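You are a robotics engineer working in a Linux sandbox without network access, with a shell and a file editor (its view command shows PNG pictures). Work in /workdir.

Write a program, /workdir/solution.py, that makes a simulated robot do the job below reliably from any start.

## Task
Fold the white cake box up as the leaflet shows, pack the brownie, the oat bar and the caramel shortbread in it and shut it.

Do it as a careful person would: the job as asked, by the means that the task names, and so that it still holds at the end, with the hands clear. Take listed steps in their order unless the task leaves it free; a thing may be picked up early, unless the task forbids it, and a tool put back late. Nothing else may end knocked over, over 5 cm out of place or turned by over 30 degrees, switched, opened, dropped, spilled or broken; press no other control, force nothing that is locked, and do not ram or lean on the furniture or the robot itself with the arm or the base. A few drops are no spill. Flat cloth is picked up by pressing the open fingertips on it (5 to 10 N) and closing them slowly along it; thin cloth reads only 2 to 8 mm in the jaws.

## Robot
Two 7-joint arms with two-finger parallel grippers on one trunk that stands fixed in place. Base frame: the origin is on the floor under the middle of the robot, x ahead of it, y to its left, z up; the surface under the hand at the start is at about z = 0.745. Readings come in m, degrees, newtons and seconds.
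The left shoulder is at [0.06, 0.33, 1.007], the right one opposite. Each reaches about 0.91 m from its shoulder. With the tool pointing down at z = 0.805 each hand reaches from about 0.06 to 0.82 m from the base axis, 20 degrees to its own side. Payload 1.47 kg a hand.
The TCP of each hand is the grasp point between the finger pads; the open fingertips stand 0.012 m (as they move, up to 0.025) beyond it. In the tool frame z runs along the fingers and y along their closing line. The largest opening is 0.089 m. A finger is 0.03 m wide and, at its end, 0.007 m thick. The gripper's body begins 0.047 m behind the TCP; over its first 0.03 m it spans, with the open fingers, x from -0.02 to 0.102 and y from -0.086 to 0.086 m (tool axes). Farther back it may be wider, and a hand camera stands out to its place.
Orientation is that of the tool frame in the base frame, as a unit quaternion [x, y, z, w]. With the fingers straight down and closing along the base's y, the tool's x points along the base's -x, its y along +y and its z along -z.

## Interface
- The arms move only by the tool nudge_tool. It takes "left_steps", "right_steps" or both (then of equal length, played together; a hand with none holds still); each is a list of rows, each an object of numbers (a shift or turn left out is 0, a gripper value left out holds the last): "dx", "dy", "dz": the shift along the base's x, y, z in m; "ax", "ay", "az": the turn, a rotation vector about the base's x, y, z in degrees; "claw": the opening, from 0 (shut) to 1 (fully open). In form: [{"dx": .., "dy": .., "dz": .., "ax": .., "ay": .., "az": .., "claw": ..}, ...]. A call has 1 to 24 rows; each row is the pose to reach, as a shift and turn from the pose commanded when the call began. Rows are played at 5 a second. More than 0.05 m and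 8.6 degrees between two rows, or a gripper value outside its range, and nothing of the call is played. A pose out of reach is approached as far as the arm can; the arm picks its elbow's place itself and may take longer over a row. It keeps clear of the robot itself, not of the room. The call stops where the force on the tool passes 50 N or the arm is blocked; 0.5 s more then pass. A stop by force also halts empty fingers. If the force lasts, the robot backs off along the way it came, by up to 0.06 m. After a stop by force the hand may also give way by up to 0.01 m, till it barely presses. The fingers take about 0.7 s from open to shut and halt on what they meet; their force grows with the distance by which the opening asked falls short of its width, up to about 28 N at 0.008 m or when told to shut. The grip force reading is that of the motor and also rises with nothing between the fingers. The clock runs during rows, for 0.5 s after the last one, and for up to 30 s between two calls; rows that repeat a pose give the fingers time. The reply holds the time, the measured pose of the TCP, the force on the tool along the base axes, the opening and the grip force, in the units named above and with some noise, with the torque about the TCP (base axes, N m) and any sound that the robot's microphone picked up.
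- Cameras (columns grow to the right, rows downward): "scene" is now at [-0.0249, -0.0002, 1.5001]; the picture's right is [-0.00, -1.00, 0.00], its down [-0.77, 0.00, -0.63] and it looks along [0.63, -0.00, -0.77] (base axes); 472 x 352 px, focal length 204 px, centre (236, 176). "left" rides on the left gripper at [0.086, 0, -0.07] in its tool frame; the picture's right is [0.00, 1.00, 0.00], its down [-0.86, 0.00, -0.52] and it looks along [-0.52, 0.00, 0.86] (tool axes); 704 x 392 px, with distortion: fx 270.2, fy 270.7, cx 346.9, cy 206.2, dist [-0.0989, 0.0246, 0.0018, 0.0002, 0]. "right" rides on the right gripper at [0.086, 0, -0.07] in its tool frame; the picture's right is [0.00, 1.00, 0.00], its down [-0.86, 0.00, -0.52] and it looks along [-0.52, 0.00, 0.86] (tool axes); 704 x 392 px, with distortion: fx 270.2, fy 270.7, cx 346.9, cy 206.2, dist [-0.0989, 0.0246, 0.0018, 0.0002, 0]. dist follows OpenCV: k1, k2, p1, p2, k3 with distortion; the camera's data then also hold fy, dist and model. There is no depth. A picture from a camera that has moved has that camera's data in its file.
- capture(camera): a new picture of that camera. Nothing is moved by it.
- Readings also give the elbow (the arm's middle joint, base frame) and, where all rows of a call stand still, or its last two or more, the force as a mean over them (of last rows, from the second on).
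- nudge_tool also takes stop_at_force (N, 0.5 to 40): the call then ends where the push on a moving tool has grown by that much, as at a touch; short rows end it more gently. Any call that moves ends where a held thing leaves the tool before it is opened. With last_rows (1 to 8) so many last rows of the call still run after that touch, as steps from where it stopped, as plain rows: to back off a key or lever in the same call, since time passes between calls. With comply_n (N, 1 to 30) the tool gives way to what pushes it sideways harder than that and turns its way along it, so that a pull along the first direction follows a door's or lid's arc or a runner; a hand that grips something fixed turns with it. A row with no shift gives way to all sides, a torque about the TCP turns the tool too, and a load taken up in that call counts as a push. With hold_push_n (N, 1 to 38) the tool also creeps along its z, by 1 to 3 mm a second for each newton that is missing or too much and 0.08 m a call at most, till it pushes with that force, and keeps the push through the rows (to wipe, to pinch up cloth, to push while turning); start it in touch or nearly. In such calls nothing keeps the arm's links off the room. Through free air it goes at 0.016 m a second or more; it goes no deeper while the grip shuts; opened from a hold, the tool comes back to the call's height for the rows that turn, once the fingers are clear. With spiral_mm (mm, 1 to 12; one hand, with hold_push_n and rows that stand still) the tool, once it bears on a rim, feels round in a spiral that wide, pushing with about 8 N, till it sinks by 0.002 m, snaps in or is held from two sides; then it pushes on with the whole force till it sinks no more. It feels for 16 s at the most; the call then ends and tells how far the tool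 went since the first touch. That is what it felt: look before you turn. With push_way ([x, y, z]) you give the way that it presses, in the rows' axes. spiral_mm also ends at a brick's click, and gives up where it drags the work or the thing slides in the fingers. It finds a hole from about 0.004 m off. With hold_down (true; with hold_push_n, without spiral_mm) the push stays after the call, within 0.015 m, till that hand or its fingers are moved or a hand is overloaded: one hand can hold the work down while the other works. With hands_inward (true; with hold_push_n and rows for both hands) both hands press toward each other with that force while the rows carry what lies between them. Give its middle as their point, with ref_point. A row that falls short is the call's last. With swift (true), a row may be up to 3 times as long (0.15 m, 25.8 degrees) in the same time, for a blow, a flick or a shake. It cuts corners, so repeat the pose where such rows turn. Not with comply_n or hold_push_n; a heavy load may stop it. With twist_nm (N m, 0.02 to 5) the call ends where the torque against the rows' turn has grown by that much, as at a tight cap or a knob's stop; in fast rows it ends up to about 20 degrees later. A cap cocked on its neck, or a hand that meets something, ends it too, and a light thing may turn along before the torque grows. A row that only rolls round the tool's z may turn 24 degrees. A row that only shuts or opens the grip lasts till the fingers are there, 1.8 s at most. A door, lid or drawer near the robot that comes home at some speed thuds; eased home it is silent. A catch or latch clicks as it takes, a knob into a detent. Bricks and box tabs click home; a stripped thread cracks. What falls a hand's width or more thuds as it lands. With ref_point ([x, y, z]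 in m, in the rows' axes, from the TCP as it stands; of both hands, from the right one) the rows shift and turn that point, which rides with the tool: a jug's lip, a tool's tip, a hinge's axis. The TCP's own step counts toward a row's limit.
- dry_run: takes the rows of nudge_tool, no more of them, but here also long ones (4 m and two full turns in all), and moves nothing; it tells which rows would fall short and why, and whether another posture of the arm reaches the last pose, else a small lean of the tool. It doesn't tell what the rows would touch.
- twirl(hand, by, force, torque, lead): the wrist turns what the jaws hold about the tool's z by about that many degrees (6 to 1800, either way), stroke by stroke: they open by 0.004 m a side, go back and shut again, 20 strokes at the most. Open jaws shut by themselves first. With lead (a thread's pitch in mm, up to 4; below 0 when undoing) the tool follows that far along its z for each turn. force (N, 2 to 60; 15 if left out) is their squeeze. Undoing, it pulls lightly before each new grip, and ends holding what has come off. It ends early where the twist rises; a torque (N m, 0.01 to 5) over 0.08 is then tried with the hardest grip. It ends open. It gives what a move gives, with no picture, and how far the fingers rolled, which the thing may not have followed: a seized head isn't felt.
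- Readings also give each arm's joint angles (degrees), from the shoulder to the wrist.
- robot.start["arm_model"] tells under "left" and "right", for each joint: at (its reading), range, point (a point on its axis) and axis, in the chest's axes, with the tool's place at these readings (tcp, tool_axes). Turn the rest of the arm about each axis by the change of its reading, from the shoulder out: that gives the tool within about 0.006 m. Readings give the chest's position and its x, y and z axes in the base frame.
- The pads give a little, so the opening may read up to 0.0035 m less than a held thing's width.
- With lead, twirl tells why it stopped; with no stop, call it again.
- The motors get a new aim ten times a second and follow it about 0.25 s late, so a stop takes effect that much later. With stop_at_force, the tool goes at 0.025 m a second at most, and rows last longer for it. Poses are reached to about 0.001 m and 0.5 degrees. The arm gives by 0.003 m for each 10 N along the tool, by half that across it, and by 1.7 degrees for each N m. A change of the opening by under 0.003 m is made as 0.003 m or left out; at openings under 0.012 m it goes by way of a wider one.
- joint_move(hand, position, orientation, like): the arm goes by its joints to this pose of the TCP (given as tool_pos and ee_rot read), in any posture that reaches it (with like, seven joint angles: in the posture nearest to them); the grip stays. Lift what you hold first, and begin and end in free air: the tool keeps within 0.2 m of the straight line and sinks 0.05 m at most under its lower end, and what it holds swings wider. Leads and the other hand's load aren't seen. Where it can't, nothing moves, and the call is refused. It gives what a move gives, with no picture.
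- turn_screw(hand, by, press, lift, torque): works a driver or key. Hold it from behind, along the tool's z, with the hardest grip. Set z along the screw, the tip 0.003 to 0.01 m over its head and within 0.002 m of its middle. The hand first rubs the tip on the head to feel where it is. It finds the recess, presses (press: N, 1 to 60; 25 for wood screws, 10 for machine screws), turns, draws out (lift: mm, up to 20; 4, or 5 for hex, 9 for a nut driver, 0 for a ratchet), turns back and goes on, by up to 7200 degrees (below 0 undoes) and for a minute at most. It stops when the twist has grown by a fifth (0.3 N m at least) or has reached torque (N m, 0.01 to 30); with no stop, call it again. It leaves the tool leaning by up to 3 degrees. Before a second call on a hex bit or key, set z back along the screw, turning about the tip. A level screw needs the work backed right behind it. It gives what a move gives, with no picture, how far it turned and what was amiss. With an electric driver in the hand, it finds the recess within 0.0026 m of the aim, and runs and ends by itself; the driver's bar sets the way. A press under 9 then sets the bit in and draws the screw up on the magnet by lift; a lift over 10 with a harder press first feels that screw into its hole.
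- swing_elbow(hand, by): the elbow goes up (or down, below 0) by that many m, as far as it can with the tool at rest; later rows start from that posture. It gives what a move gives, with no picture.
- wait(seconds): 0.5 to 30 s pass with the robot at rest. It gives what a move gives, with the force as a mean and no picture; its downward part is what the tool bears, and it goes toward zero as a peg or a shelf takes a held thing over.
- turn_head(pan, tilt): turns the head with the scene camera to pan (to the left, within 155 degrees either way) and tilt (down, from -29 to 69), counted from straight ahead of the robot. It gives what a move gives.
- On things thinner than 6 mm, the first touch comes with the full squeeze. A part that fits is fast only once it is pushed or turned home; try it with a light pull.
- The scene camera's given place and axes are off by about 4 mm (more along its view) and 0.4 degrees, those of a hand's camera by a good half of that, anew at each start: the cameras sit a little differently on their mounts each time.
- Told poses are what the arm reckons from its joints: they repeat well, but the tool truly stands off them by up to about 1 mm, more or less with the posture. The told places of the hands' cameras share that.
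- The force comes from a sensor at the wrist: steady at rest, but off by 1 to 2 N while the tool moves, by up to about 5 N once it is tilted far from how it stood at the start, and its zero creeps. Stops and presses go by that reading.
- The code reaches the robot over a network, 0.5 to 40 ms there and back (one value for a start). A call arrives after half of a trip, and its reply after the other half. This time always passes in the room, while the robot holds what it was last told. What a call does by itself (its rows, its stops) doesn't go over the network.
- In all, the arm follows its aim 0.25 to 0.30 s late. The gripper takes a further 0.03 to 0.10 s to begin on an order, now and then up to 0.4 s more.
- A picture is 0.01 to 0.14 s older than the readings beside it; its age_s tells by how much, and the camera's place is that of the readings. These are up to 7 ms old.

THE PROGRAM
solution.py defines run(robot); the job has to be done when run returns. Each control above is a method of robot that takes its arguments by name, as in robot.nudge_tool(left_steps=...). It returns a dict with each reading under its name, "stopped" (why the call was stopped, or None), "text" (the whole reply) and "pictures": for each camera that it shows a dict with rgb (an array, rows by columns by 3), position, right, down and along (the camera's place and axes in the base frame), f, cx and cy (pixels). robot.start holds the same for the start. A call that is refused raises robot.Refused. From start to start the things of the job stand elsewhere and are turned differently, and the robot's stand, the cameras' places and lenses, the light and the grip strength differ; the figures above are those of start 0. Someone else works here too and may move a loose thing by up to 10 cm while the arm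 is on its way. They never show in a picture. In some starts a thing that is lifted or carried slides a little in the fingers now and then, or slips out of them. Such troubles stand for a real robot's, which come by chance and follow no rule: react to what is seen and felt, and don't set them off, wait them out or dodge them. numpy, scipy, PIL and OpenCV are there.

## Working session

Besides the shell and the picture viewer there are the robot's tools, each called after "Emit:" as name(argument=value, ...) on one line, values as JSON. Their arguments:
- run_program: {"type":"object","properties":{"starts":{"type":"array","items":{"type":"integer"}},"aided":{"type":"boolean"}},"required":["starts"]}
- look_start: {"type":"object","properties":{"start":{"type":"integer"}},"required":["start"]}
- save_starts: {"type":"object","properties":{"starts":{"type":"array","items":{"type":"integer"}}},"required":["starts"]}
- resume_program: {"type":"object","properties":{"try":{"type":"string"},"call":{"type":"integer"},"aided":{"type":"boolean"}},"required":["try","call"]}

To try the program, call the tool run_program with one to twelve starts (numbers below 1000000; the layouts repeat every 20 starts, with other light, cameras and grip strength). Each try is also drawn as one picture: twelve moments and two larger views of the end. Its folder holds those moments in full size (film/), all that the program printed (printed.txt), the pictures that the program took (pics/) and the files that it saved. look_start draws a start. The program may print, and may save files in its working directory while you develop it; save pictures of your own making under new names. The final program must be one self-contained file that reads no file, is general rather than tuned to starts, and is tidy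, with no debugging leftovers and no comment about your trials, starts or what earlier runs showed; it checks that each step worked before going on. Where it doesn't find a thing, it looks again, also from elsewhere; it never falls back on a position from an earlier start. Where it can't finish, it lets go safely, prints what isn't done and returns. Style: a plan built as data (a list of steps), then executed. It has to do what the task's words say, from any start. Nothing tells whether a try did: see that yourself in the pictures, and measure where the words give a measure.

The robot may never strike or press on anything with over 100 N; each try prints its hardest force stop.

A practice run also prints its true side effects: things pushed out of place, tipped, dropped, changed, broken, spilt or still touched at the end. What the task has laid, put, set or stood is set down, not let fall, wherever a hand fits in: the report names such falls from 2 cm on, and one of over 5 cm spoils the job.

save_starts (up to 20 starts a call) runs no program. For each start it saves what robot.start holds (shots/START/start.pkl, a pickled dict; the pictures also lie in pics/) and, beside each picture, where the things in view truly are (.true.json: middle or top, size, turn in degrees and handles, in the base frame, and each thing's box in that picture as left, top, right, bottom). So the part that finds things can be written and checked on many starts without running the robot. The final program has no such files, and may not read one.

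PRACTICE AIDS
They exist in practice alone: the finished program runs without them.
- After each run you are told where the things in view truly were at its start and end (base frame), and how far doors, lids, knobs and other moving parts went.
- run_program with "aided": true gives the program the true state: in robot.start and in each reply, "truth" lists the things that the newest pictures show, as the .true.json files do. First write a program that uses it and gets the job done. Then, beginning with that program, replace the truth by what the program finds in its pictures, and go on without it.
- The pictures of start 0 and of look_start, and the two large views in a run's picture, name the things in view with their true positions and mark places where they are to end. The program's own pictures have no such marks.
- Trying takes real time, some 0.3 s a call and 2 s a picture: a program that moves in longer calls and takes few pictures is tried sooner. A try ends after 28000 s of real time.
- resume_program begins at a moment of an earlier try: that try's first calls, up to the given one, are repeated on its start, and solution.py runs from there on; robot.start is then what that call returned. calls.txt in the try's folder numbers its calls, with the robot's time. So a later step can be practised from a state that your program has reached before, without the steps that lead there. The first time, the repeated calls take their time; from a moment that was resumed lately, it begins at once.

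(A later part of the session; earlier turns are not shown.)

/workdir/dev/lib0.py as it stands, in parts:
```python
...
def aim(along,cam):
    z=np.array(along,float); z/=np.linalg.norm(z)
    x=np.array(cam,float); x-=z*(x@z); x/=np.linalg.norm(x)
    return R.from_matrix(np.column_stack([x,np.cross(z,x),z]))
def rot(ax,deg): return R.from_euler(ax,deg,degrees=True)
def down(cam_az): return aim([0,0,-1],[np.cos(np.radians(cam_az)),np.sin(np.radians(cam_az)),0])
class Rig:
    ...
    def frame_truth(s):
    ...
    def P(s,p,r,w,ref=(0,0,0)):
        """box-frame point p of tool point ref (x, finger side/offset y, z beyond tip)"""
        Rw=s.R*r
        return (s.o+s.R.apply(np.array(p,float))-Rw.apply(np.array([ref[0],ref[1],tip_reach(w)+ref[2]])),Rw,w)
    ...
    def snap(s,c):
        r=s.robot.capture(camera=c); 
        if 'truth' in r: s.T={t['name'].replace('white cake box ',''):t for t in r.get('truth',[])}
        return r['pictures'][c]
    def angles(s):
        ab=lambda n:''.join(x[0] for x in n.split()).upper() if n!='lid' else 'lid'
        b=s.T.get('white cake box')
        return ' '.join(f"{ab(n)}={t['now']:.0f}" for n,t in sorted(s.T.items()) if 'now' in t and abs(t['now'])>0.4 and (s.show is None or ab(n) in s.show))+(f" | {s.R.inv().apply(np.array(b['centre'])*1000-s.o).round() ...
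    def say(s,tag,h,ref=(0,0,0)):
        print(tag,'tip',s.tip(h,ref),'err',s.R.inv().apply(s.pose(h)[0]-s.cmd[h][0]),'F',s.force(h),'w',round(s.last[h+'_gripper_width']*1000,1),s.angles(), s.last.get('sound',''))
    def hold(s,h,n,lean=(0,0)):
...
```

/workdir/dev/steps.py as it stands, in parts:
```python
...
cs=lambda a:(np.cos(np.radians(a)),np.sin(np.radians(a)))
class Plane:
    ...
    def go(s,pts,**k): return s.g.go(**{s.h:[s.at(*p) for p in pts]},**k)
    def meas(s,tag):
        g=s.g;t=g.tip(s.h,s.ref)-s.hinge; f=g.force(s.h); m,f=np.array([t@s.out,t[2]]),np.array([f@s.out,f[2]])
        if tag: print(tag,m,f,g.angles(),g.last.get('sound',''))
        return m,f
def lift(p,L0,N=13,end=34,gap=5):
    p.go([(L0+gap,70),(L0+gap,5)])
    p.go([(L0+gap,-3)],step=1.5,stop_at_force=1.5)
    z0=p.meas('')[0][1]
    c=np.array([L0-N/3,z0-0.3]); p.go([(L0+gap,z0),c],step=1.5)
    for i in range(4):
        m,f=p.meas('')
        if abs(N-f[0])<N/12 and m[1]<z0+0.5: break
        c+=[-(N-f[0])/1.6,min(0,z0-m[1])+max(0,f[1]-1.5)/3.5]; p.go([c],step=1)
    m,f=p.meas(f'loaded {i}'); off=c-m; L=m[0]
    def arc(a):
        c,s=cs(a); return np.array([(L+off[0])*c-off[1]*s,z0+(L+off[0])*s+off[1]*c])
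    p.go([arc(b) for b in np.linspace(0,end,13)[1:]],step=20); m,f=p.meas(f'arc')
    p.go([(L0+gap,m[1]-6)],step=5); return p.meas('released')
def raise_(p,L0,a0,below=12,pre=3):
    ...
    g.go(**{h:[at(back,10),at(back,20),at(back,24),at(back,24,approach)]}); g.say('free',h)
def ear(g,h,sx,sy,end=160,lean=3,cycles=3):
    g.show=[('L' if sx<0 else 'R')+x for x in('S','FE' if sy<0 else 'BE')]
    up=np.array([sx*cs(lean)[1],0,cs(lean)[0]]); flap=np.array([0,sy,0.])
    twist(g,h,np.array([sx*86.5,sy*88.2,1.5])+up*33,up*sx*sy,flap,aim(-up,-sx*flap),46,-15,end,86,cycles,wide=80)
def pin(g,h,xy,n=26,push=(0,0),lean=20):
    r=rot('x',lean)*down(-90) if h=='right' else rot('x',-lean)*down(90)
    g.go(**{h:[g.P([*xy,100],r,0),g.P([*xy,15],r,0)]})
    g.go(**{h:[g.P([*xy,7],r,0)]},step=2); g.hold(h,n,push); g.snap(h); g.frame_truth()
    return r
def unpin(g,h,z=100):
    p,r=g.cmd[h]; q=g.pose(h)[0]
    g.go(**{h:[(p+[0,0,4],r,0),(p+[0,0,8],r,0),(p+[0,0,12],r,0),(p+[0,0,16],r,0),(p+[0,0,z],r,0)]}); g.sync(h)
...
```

View /workdir/view/b.png

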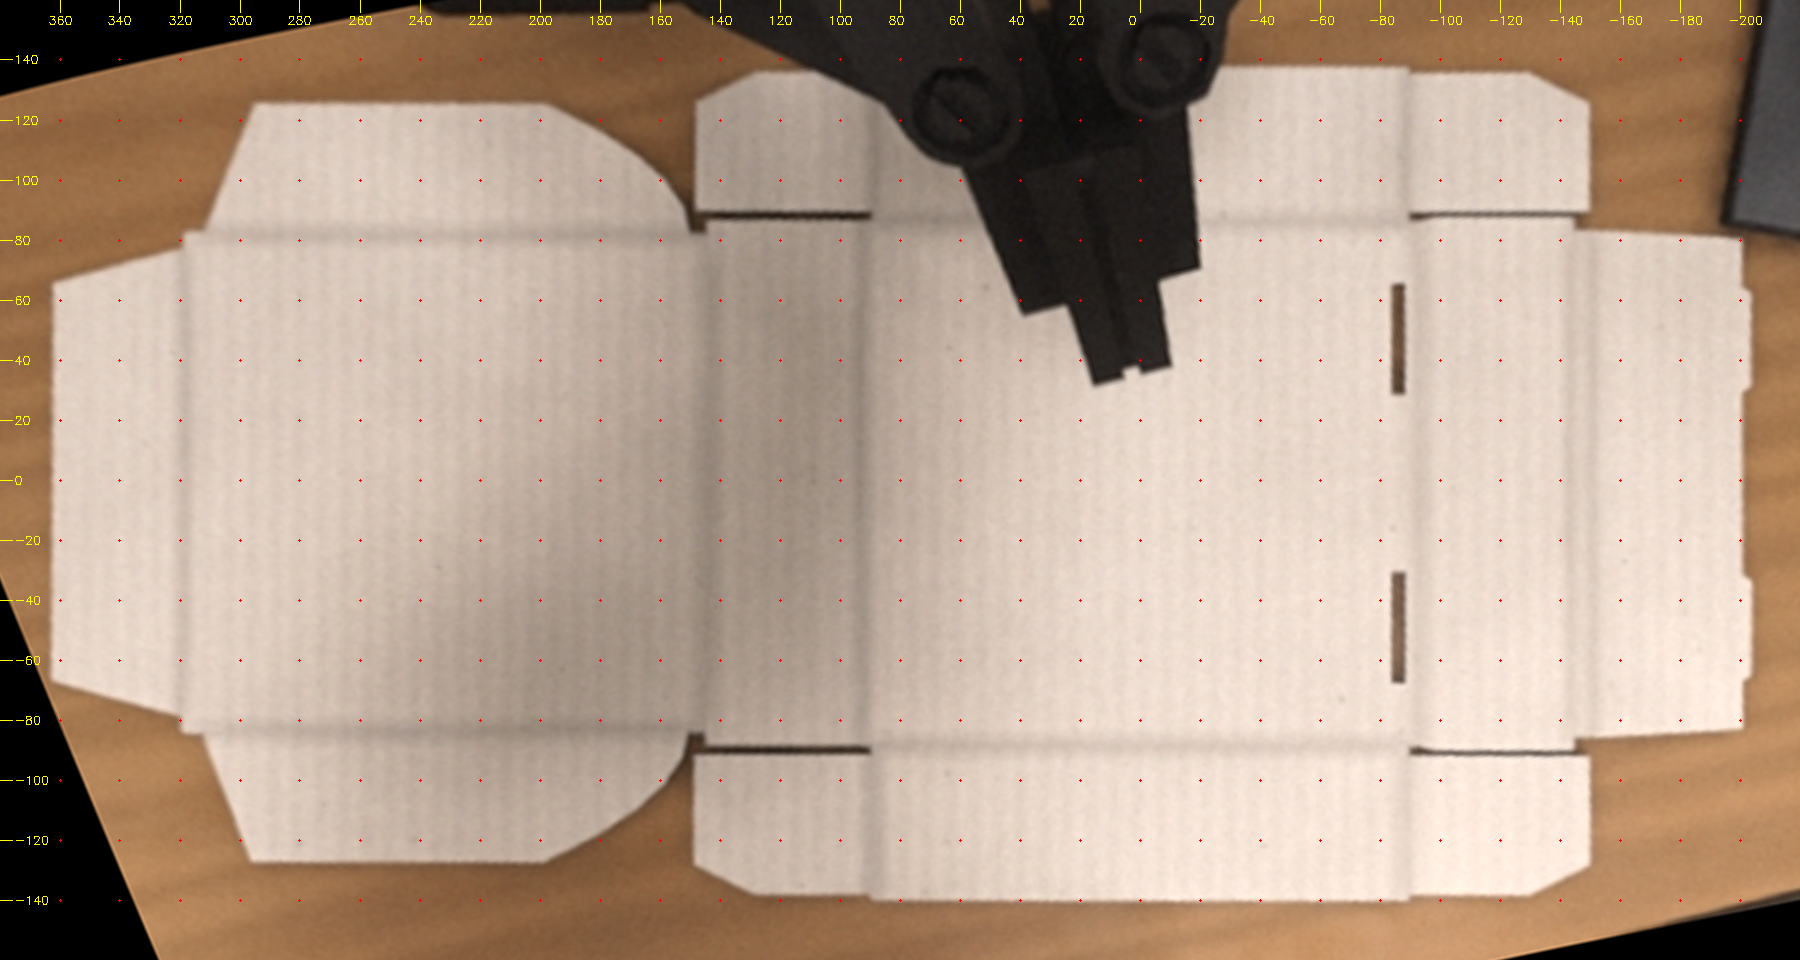

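```bash
cd /workdir; tail -12 runs/033_start2/calls.txt | tr '\n' ';'; python3 - <<'E'
import re
s=open('dev/steps.py').read()
s=s.replace("def ear(g,h,sx,sy,end=160,lean=3,cycles=3):","def ear(g,h,sx,sy,end=160,lean=3,cycles=3,first=-15):").replace("46,-15,end,86,cycles,wide=80)","46,first,end,86,cycles,wide=80)")
open('dev/steps.py','w').write(s)
E
cat > dev/e5.py <<'E'
def run(robot):
    g=Rig(robot); g.snap('left'); g.snap('right'); g.frame_truth(); g.w['right']=70; g.w['left']=0
    h='left'
    g.go(left=[g.P([-100,130,120],down(110),0)],right=[g.P([30,-88,120],down(-90),0)])
    pin(g,'right',(30,-60),22,push=(0,2),lean=3)
    ear(g,h,-1,1,150,1,1,-25)
    g.go(left=[g.P([50,130,120],down(-110),0)])
    ear(g,h,1,1,150,1,1,-25)
    g.go(left=[g.P([0,380,100],down(90),0)]); g.snap(h); g.frame_truth()
    g.hold('right',24,(0,5))
    g.show=None
    r=rot('x',1.5)*down(90)
    lift(Plane(g,h,(10,316.5),(0,1),r,0,(-15,0,0)),44.5,N=11,end=45)
    p=Plane(g,h,(10,91.6),(0,1),r,0,(-15,0,0))
    p.go([(275,2),(264,2)],step=4); p.meas('under')
    for part in ((7,10,14),(20,30),(40,50,60),(70,80,90),(100,)):
        p.go([(262*cs(a)[0],262*cs(a)[1]-12) for a in part],step=15); p.meas(f'arc {part}')
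    p.go([(262*cs(a)[0],262*cs(a)[1]-12) for a in range(90,40,-10)]+[(220,200),(220,280)],step=25); p.meas('free'); g.snap(h); g.snap('scene'); g.snap('right'); print(g.angles())
E
cat dev/lib0.py dev/steps.py dev/e5.py > solution.py
```

```text
125 256.4 s nudge_tool;126 258.1 s nudge_tool;127 259.6 s nudge_tool;128 261.2 s nudge_tool;129 261.2 s capture;130 262.3 s nudge_tool;131 263.4 s nudge_tool;132 265.0 s nudge_tool;133 266.5 s nudge_tool;134 268.4 s nudge_tool;135 269.6 s nudge_tool;136 269.6 s capture;
```

Emit:
resume_program(try="033_start2", call=136, aided=true)

```text
start 2: the program ran to its end; ended at 353 s after 41 calls; force stops 0; side effects: cake box is still touched; picture: runs/034_start2/film.png
truly, at the start (base frame, m): white cake box middle [0.518, 0.152, 0.746], turned -1.0 degrees; brownie middle [0.614, -0.191, 0.765], turned 131.0 degrees; white cake box inside top [0.518, 0.153, 0.748], turned -1.0 degrees; oat bar middle [0.542, -0.245, 0.764], turned 124.0 degrees; caramel shortbread middle [0.469, -0.298, 0.764], turned 129.0 degrees; white cake box left side middle [0.406, 0.154, 0.746], turned to 0.0 degrees (shut 90.0, open 0.0); white cake box left front ear middle [0.403, 0.036, 0.746], turned to -0.0 degrees (shut 90.0, open 0.0); white cake box front wall middle [0.515, 0.034, 0.746], turned to -0.0 degrees (shut 90.0, open 0.0); white cake box wall top middle [0.515, 0.005, 0.746], turned to -0.0 degrees (shut 90.0, open 0.0); white cake box inner wall middle [0.514, -0.023, 0.746], turned to 0.0 degrees (shut 90.0, open 0.0); white cake box left back ear middle [0.408, 0.271, 0.746], turned to 0.0 degrees (shut 90.0, open 0.0); white cake box back wall middle [0.52, 0.269, 0.746], turned to -0.0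 degrees (shut 90.0, open 0.0); white cake box right side middle [0.63, 0.149, 0.746], turned to 0.0 degrees (shut 90.0, open 0.0); serving slate middle [0.542, -0.245, 0.749], turned 127.0 degrees; white cake box right front ear middle [0.627, 0.032, 0.746], turned to -0.0 degrees (shut 90.0, open 0.0); white cake box right back ear middle [0.632, 0.266, 0.746], turned to 0.0 degrees (shut 90.0, open 0.0)
truly, at the end (base frame, m): white cake box middle [0.513, 0.148, 0.746], turned 1.0 degrees; brownie middle [0.614, -0.191, 0.765], turned 131.0 degrees; white cake box inside top [0.513, 0.15, 0.748], turned 1.0 degrees; white cake box inner wall middle [0.513, 0.064, 0.774], turned to 100.0 degrees (shut 90.0, open 0.0); white cake box front wall middle [0.514, 0.057, 0.772], turned to 89.6 degrees (shut 90.0, open 0.0); white cake box wall top middle [0.513, 0.06, 0.798], turned to 79.0 degrees (shut 90.0, open 0.0); white cake box right side middle [0.6, 0.149, 0.772], turned to 89.0 degrees (shut 90.0, open 0.0); white cake box left side middle [0.426, 0.148, 0.772], turned to 90.3 degrees (shut 90.0, open 0.0); white cake box right back ear middle [0.571, 0.244, 0.772], turned to 76.0 degrees (shut 90.0, open 0.0); white cake box left back ear middle [0.453, 0.243, 0.772], turned to 75.5 degrees (shut 90.0, open 0.0); white cake box back wall middle [0.512, 0.266, 0.746], turned to -0.0 degrees (shut 90.0, open 0.0); white cake box lid flap middle [0.51, 0.483, 0.777], turned to 0.8 degrees (shut 90.0, open 0.0); white cake box lid middle [0.511, 0.377, 0.76], turned to 9.1 degrees (shut 90.0, open 0.0); white cake box right lid wing middle [0.612, 0.381, 0.761], turned to 0.0 degrees (shut 90.0, open 0.0); cake box leaflet middle [0.856, 0.161, 0.878], turned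 -94.0 degrees; white cake box left lid wing middle [0.409, 0.379, 0.761], turned to 0.0 degrees (shut 90.0, open 0.0)
truly, parts that move: white cake box left side turns from 90 (shut) to 0 (open) degrees: 0 at the start, 0 to 90.3 on the way, 90.3 at the end; white cake box left front ear turns from 90 (shut) to 0 (open) degrees: -0 at the start, -0 to 90 on the way, 89.6 at the end; white cake box front wall turns from 90 (shut) to 0 (open) degrees: -0 at the start, -0 to 90.6 on the way, 89.6 at the end; white cake box wall top turns from 90 (shut) to 0 (open) degrees: -0 at the start, -0 to 81.1 on the way, 79 at the end; white cake box inner wall turns from 90 (shut) to 0 (open) degrees: 0 at the start, 0 to 121.7 on the way, 100 at the end; white cake box left back ear turns from 90 (shut) to 0 (open) degrees: 0 at the start, -39.8 to 149.9 on the way, 75.5 at the end; white cake box back wall turns from 90 (shut) to 0 (open) degrees: -0 at the start, -1.3 to 4.4 on the way, -0 at the end; white cake box right side turns from 90 (shut) to 0 (open) degrees: 0 at the start, 0 to 89 on the way, 89 at the end
frame [512.5 148.  745. ] -0.37
 hold 2 tip [ 32.4 -57.9   3.6] err [ 1.9  1.9 -3.4] F [-0.7 -1.5 22.9] w 0.0 FW=90 IW=99 LBE=-40 LFE=90 LS=89 RBE=-39 RFE=90 RS=89 WT=80 | [1 1 1] 0 t0 
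frame [513.6 149.  745. ] -0.16
gripped tip [-106.7  130.    35.1] err [-0.1  0.2  1.2] F [0.6 0.4 0. ] w 3.2 LBE=-25 LS=89 | [0 0 1] 0 t0 
twist tip [-64.4  48.5  35.8] err [-0.4  0.3  1.1] F [0.5 0.7 1.6] w 3.2 LBE=150 LS=90 | [-2  0  2] 0 t0 
free tip [-43.5  91.  105.7] err [-1.  -0.4  0.4] F [0.2 0.1 0. ] w 24.1 LBE=76 LS=90 | [-1  0  1] 0 t0 
gripped tip [106.1 131.   35.7] err [-0.5  1.   1.8] F [-0.9  1.3  2.7] w 3.2 RBE=-26 RS=89 | [-1  1  1] 0 t0 
  NOTE ['stopped in row 11 (left hand): the held thing left the tool; the commanded pose is now the measured one']
twist tip [63.5 50.2 34.2] err [-0.4  1.7 -0.5] F [0.1 3.3 0.3] w 3.2 RBE=150 RS=89 | [-1  1  2] 0 t0 
free tip [ 41.6  91.8 105.2] err [-0.9  0.4 -0.1] F [ 0.1  0.3 -0.2] w 24.1 RBE=76 RS=89 | [-1  1  1] 0 t0 
frame [512.8 149.7 745. ] 0.08
 hold 1 tip [ 32.4 -60.6   3.2] err [ 0.7 -0.5 -0.4] F [-0.3 -4.2 23.4] w 0.0 RS=89 | [0 0 1] 0 t0 
loaded 1 [41.9  0.1] [10.2  0.2] FW=90 IW=100 LBE=76 LS=90 RS=89 WT=79 | [0 0 1] 0 t0 
arc [38.4 26.7] [18.1  1.5] FW=90 IW=100 LBE=76 LS=90 lid=7 LF=1 RS=89 WT=79 | [ 0 -2  1] 0 t0 
released [49.4 20.5] [0.1 0.3] FW=90 IW=100 LBE=76 LS=90 LF=1 RS=89 WT=79 | [ 0 -2  1] 0 t0 
under [265.2   2.4] [2.8 0.5] FW=90 IW=100 LBE=76 LS=90 LF=1 RS=89 WT=79 | [ 0 -2  1] 0 t0 
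arc (7, 10, 14) [259.4  51.9] [8.  1.5] BW=4 FW=90 IW=100 LBE=76 LS=90 lid=9 LF=2 RS=89 WT=79 | [ 0 -2  1] 0 t0 
arc (20, 30) [231.  120.6] [6.2 2.9] BW=4 FW=90 IW=100 LBE=76 LS=90 lid=27 LF=6 RS=89 WT=79 | [ 0 -2  1] 0 t0 
arc (40, 50, 60) [130.6 214.9] [0.4 0.2] FW=90 IW=100 LBE=76 LS=90 lid=9 LF=1 RS=89 WT=79 | [ 0 -2  1] 0 t0 
arc (70, 80, 90) [ -0.4 249.7] [0.2 0.4] FW=90 IW=100 LBE=76 LS=90 lid=9 RS=89 WT=79 | [ 0 -2  1] 1 t0 
arc (100,) [-45.9 245.7] [0.4 0.3] FW=90 IW=100 LBE=76 LS=90 lid=9 RS=89 WT=79 | [ 0 -2  1] 1 t0 
free [220.  279.9] [-0.   0.1] FW=90 IW=100 LBE=76 LS=90 lid=9 LF=1 RS=89 WT=79 | [ 0 -2  1] 1 t0 
FW=90 IW=100 LBE=76 LS=90 lid=9 LF=1 RBE=76 RS=89 WT=79 | [ 0 -2  1] 1 t0
```

```bash
cd /workdir; sed -n 137,180p runs/034_start2/calls.txt | tr '\n' ';'; cat >> dev/steps.py <<'E'
def lid_frame(bw,lam):
    o=np.array([0,91.6+51*cs(bw)[0],1.5+51*cs(bw)[1]]); c,s=cs(bw+lam)
    return o,np.array([0,c,s]),np.array([0,-s,c])
def pin2(g,h,xy,r,n=22,push=(0,0)):
    g.go(**{h:[g.P([*xy,100],r,0),g.P([*xy,15],r,0)]})
    g.go(**{h:[g.P([*xy,6],r,0)]},step=2); g.hold(h,n,push); g.snap(h); g.frame_truth()
E
cat > dev/e5.py <<'E'
def run(robot):
    g=Rig(robot); g.snap('left'); g.snap('right'); g.frame_truth(); g.w['right']=0; g.w['left']=0
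    h='left'; g.show=('BW','lid','LF','LBE','RBE')
    unpin(g,'right',100)
    pin2(g,'right',(0,0),rot('x',20)*down(0),24,(0,5))
    r=rot('x',1.5)*down(90)
    p=Plane(g,h,(0,142.6),(0,1),r,0,(-15,0,0)); L=218.5
    lift(p,L,N=9,end=22)
    p.go([(L+6,2),(L-3,2)],step=4); p.meas('under')
    for part in ((8,12,16,20),(25,30,35),(45,55)):
        p.go([(L*cs(a)[0]+1.5*cs(a)[1]-2.5,L*cs(a)[1]-14) for a in part],step=10); p.meas(f'arc {part}')
    p.go([(L*cs(a)[0]+3,L*cs(a)[1]-14) for a in (45,35,25)]+[(L+10,80),(L+10,160)],step=25); p.meas('free')
    g.snap(h); lam=g.T['lid']['now']
    def at(bw,lam,tuck,w,rad=22,pull=0):
        o,e,n=lid_frame(bw,lam); t=e*cs(tuck)[0]+n*cs(tuck)[1]
        return g.P(o+e*(174+pull)+t*rad,aim(-t,[1,0,0]),w)
    g.go(left=[at(0,lam,0,60,80)]); g.say('before',h); g.snap(h)
    g.go(left=[at(0,lam,0,60)]+[at(0,lam,0,w) for w in(45,30,15,3,0,0)]); g.say('gripped',h)
    for part in ((5,10,15,20),(30,40,50),(60,70,80,88)):
        g.go(left=[at(b,lam,-b/8,0,pull=1.5) for b in part]); g.say(f'bw {part}',h)
    g.go(left=[at(b,lam,0,0) for b in (80,70,60,50,45)]); g.say('back',h)
    g.go(left=[at(45,lam,0,w) for w in(10,20,40)]+[at(45,lam,0,40,80)]); g.say('free',h); g.snap(h); g.snap('scene'); g.snap('right')
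E
cat dev/lib0.py dev/steps.py dev/e5.py > solution.py
```

```text
137 269.6 s capture;138 269.6 s capture;139 272.6 s nudge_tool;140 274.1 s nudge_tool;141 275.4 s nudge_tool;142 277.1 s nudge_tool;143 278.7 s nudge_tool;144 280.2 s nudge_tool;145 280.2 s capture;146 281.4 s nudge_tool;147 283.7 s nudge_tool;148 288.6 s nudge_tool;149 290.9 s nudge_tool;150 292.9 s nudge_tool;151 296.4 s nudge_tool;152 297.9 s nudge_tool;153 309.4 s nudge_tool;154 312.1 s nudge_tool;155 315.0 s nudge_tool;156 317.3 s nudge_tool;157 319.1 s nudge_tool;158 322.2 s nudge_tool;159 322.2 s capture;160 323.9 s nudge_tool;161 325.5 s nudge_tool;162 326.6 s nudge_tool;163 328.3 s nudge_tool;164 330.2 s nudge_tool;165 331.9 s nudge_tool;166 334.9 s nudge_tool;167 336.4 s nudge_tool;168 338.5 s nudge_tool;169 340.1 s nudge_tool;170 341.8 s nudge_tool;171 344.9 s nudge_tool;172 347.8 s nudge_tool;173 349.1 s nudge_tool;174 353.1 s nudge_tool;175 353.1 s capture;176 353.1 s capture;177 353.1 s capture;
```

Emit:
resume_program(try="034_start2", call=159, aided=true)

```text
start 2: the program crashed; ended at 366 s after 25 calls; force stops 1, the hardest at 50 N; side effects: cake box is still touched; picture: runs/035_start2/film.png
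truly, at the start (base frame, m): white cake box middle [0.518, 0.152, 0.746], turned -1.0 degrees; brownie middle [0.614, -0.191, 0.765], turned 131.0 degrees; white cake box inside top [0.518, 0.153, 0.748], turned -1.0 degrees; oat bar middle [0.542, -0.245, 0.764], turned 124.0 degrees; caramel shortbread middle [0.469, -0.298, 0.764], turned 129.0 degrees; white cake box left side middle [0.406, 0.154, 0.746], turned to 0.0 degrees (shut 90.0, open 0.0); white cake box left front ear middle [0.403, 0.036, 0.746], turned to -0.0 degrees (shut 90.0, open 0.0); white cake box front wall middle [0.515, 0.034, 0.746], turned to -0.0 degrees (shut 90.0, open 0.0); white cake box wall top middle [0.515, 0.005, 0.746], turned to -0.0 degrees (shut 90.0, open 0.0); white cake box inner wall middle [0.514, -0.023, 0.746], turned to 0.0 degrees (shut 90.0, open 0.0); white cake box left back ear middle [0.408, 0.271, 0.746], turned to 0.0 degrees (shut 90.0, open 0.0); white cake box back wall middle [0.52, 0.269, 0.746], turned to -0.0 degrees (shut 90.0, open 0.0); white cake box right side middle [0.63, 0.149, 0.746], turned to 0.0 degrees (shut 90.0, open 0.0); serving slate middle [0.542, -0.245, 0.749], turned 127.0 degrees; white cake box right front ear middle [0.627, 0.032, 0.746], turned to -0.0 degrees (shut 90.0, open 0.0); white cake box right back ear middle [0.632, 0.266, 0.746], turned to 0.0 degrees (shut 90.0, open 0.0)
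truly, at the end (base frame, m): white cake box middle [0.513, 0.152, 0.746], turned 0.0 degrees; brownie middle [0.614, -0.191, 0.765], turned 131.0 degrees; white cake box inside top [0.513, 0.154, 0.748], turned 0.0 degrees; oat bar middle [0.542, -0.245, 0.764], turned 124.0 degrees; caramel shortbread middle [0.469, -0.298, 0.764], turned 129.0 degrees; white cake box inner wall middle [0.513, 0.067, 0.774], turned to 100.0 degrees (shut 90.0, open 0.0); white cake box right side middle [0.6, 0.152, 0.772], turned to 89.0 degrees (shut 90.0, open 0.0); white cake box front wall middle [0.513, 0.06, 0.772], turned to 89.6 degrees (shut 90.0, open 0.0); white cake box wall top middle [0.513, 0.064, 0.798], turned to 79.1 degrees (shut 90.0, open 0.0); white cake box left side middle [0.426, 0.152, 0.772], turned to 90.3 degrees (shut 90.0, open 0.0); white cake box lid flap middle [0.513, 0.489, 0.747], turned to 0.9 degrees (shut 90.0, open 0.0); white cake box right front ear middle [0.57, 0.063, 0.773], turned to 89.6 degrees (shut 90.0, open 0.0); white cake box right back ear middle [0.572, 0.247, 0.772], turned to 75.9 degrees (shut 90.0, open 0.0); white cake box left back ear middle [0.454, 0.248, 0.772], turned to 75.4 degrees (shut 90.0, open 0.0); white cake box back wall middle [0.513, 0.269, 0.746], turned to -0.0 degrees (shut 90.0, open 0.0); white cake box lid middle [0.513, 0.381, 0.747], turned to 0.1 degrees (shut 90.0, open 0.0)
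truly, parts that move: white cake box left side turns from 90 (shut) to 0 (open) degrees: 0 at the start, 0 to 90.3 on the way, 90.3 at the end; white cake box left front ear turns from 90 (shut) to 0 (open) degrees: -0 at the start, -0 to 89.6 on the way, 89.6 at the end; white cake box front wall turns from 90 (shut) to 0 (open) degrees: -0 at the start, -0 to 89.6 on the way, 89.6 at the end; white cake box wall top turns from 90 (shut) to 0 (open) degrees: -0 at the start, -0 to 79.7 on the way, 79.1 at the end; white cake box inner wall turns from 90 (shut) to 0 (open) degrees: 0 at the start, 0 to 100 on the way, 100 at the end; white cake box left back ear turns from 90 (shut) to 0 (open) degrees: 0 at the start, -39.7 to 149.9 on the way, 75.4 at the end; white cake box back wall turns from 90 (shut) to 0 (open) degrees: -0 at the start, -0.2 to 3.9 on the way, -0 at the end; white cake box right side turns from 90 (shut) to 0 (open) degrees: 0 at the start, 0 to 89 on the way, 89 at the end
frame [512.8 149.7 745. ] 0.08
 hold 3 tip [4.  2.6 3.5] err [ 3.6  2.2 -2.7] F [-0.7 -4.9 24.4] w 0.0 LBE=76 RBE=76 | [-1  1  1] 0 t0 
frame [512.4 151.  745. ] -0.17
loaded 2 [215.7  -0. ] [9.  0.2] LBE=76 RBE=76 | [0 0 1] 0 t0 
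arc [201.3  80.6] [10.9  3.3] BW=4 LBE=76 lid=16 LF=4 RBE=76 | [0 0 1] 0 t0 
released [223.8  74.5] [0.3 0.3] LBE=76 LF=1 RBE=76 | [0 0 1] 0 t0 
under [215.9   2.3] [1.3 0.6] LBE=76 LF=1 RBE=76 | [0 0 1] 0 t0 
arc (8, 12, 16, 20) [203.1  60.4] [0.2 0.1] LBE=76 LF=1 RBE=76 | [0 0 1] 0 t0 
arc (25, 30, 35) [177.2 110.9] [0.3 0.2] LBE=76 LF=1 RBE=76 | [0 0 1] 0 t0 
arc (45, 55) [124. 165.] [0.3 0.4] LBE=76 LF=1 RBE=76 | [0 0 1] 0 t0 
free [228.7 159.5] [0.5 0.1] LBE=75 LF=1 RBE=76 | [0 0 1] 0 t0 
  NOTE ['stopped in row 15 (left hand): the force on the tool passed its limit at 50 N (the readings are from after the stop); the commanded pose is now the measured one']
Traceback (most recent call last):
  File "solution.py", line 230, in run
    g.go(left=[at(0,lam,0,60,80)]); g.say('before',h); g.snap(h)
    ~~~~^^^^^^^^^^^^^^^^^^^^^^^^^^
  File "solution.py", line 76, in go
    raise RuntimeError(why)
RuntimeError: stopped in row 15 (left hand): the force on the tool passed its limit at 50 N (the readings are from after the stop); the commanded pose is now the measured one
```

```bash
cd /workdir; sed -n 160,185p runs/035_start2/calls.txt | tr '\n' ';'; python3 - <<'E'
s=open('dev/steps.py').read()
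s=s.replace("def lift(p,L0,N=13,end=34,gap=5):","def lift(p,L0,N=13,end=34,gap=5,release=True):").replace("    p.go([(L0+gap,m[1]-6)],step=5); return","    if not release: return L\n    p.go([(L0+gap,m[1]-6)],step=5); return")
open('dev/steps.py','w').write(s)
s=open('dev/e5.py').read()
a=s.index("    lift(p,L"); b=s.index("    p.go([(L*cs(a)[0]+3")
s=s[:a]+"""    L=lift(p,L,N=9,end=22,release=False)
    for part in ((26,30),(34,38),(44,50),(58,)):
        p.go([((L-np.interp(a,(22,40),(5,2)))*cs(a)[0],(L-np.interp(a,(22,40),(5,2)))*cs(a)[1]-np.interp(a,(28,50),(0,14))) for a in part],step=10); p.meas(f'arc {part}')
"""+s[b:]
s=s.replace("g.snap(h); lam=g.T['lid']['now']","g.snap(h); lam=g.T['lid']['now']; assert lam>20")
s=s.replace("""    unpin(g,'right',100)
    pin2(g,'right',(0,0),rot('x',20)*down(0),24,(0,5))
""","")
open('dev/e5.py','w').write(s)
E
cat dev/lib0.py dev/steps.py dev/e5.py > solution.py
```

```text
160 322.2 s capture;161 322.2 s capture;162 324.2 s nudge_tool;163 327.7 s nudge_tool;164 329.2 s nudge_tool;165 331.0 s nudge_tool;166 332.5 s nudge_tool;167 334.0 s nudge_tool;168 335.6 s nudge_tool;169 337.1 s nudge_tool;170 337.1 s capture;171 338.2 s nudge_tool;172 340.1 s nudge_tool;173 342.0 s nudge_tool;174 343.5 s nudge_tool;175 344.3 s nudge_tool;176 347.2 s nudge_tool;177 349.1 s nudge_tool;178 354.0 s nudge_tool;179 356.1 s nudge_tool;180 357.9 s nudge_tool;181 360.0 s nudge_tool;182 362.9 s nudge_tool;183 362.9 s capture;184 366.3 s nudge_tool;
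```

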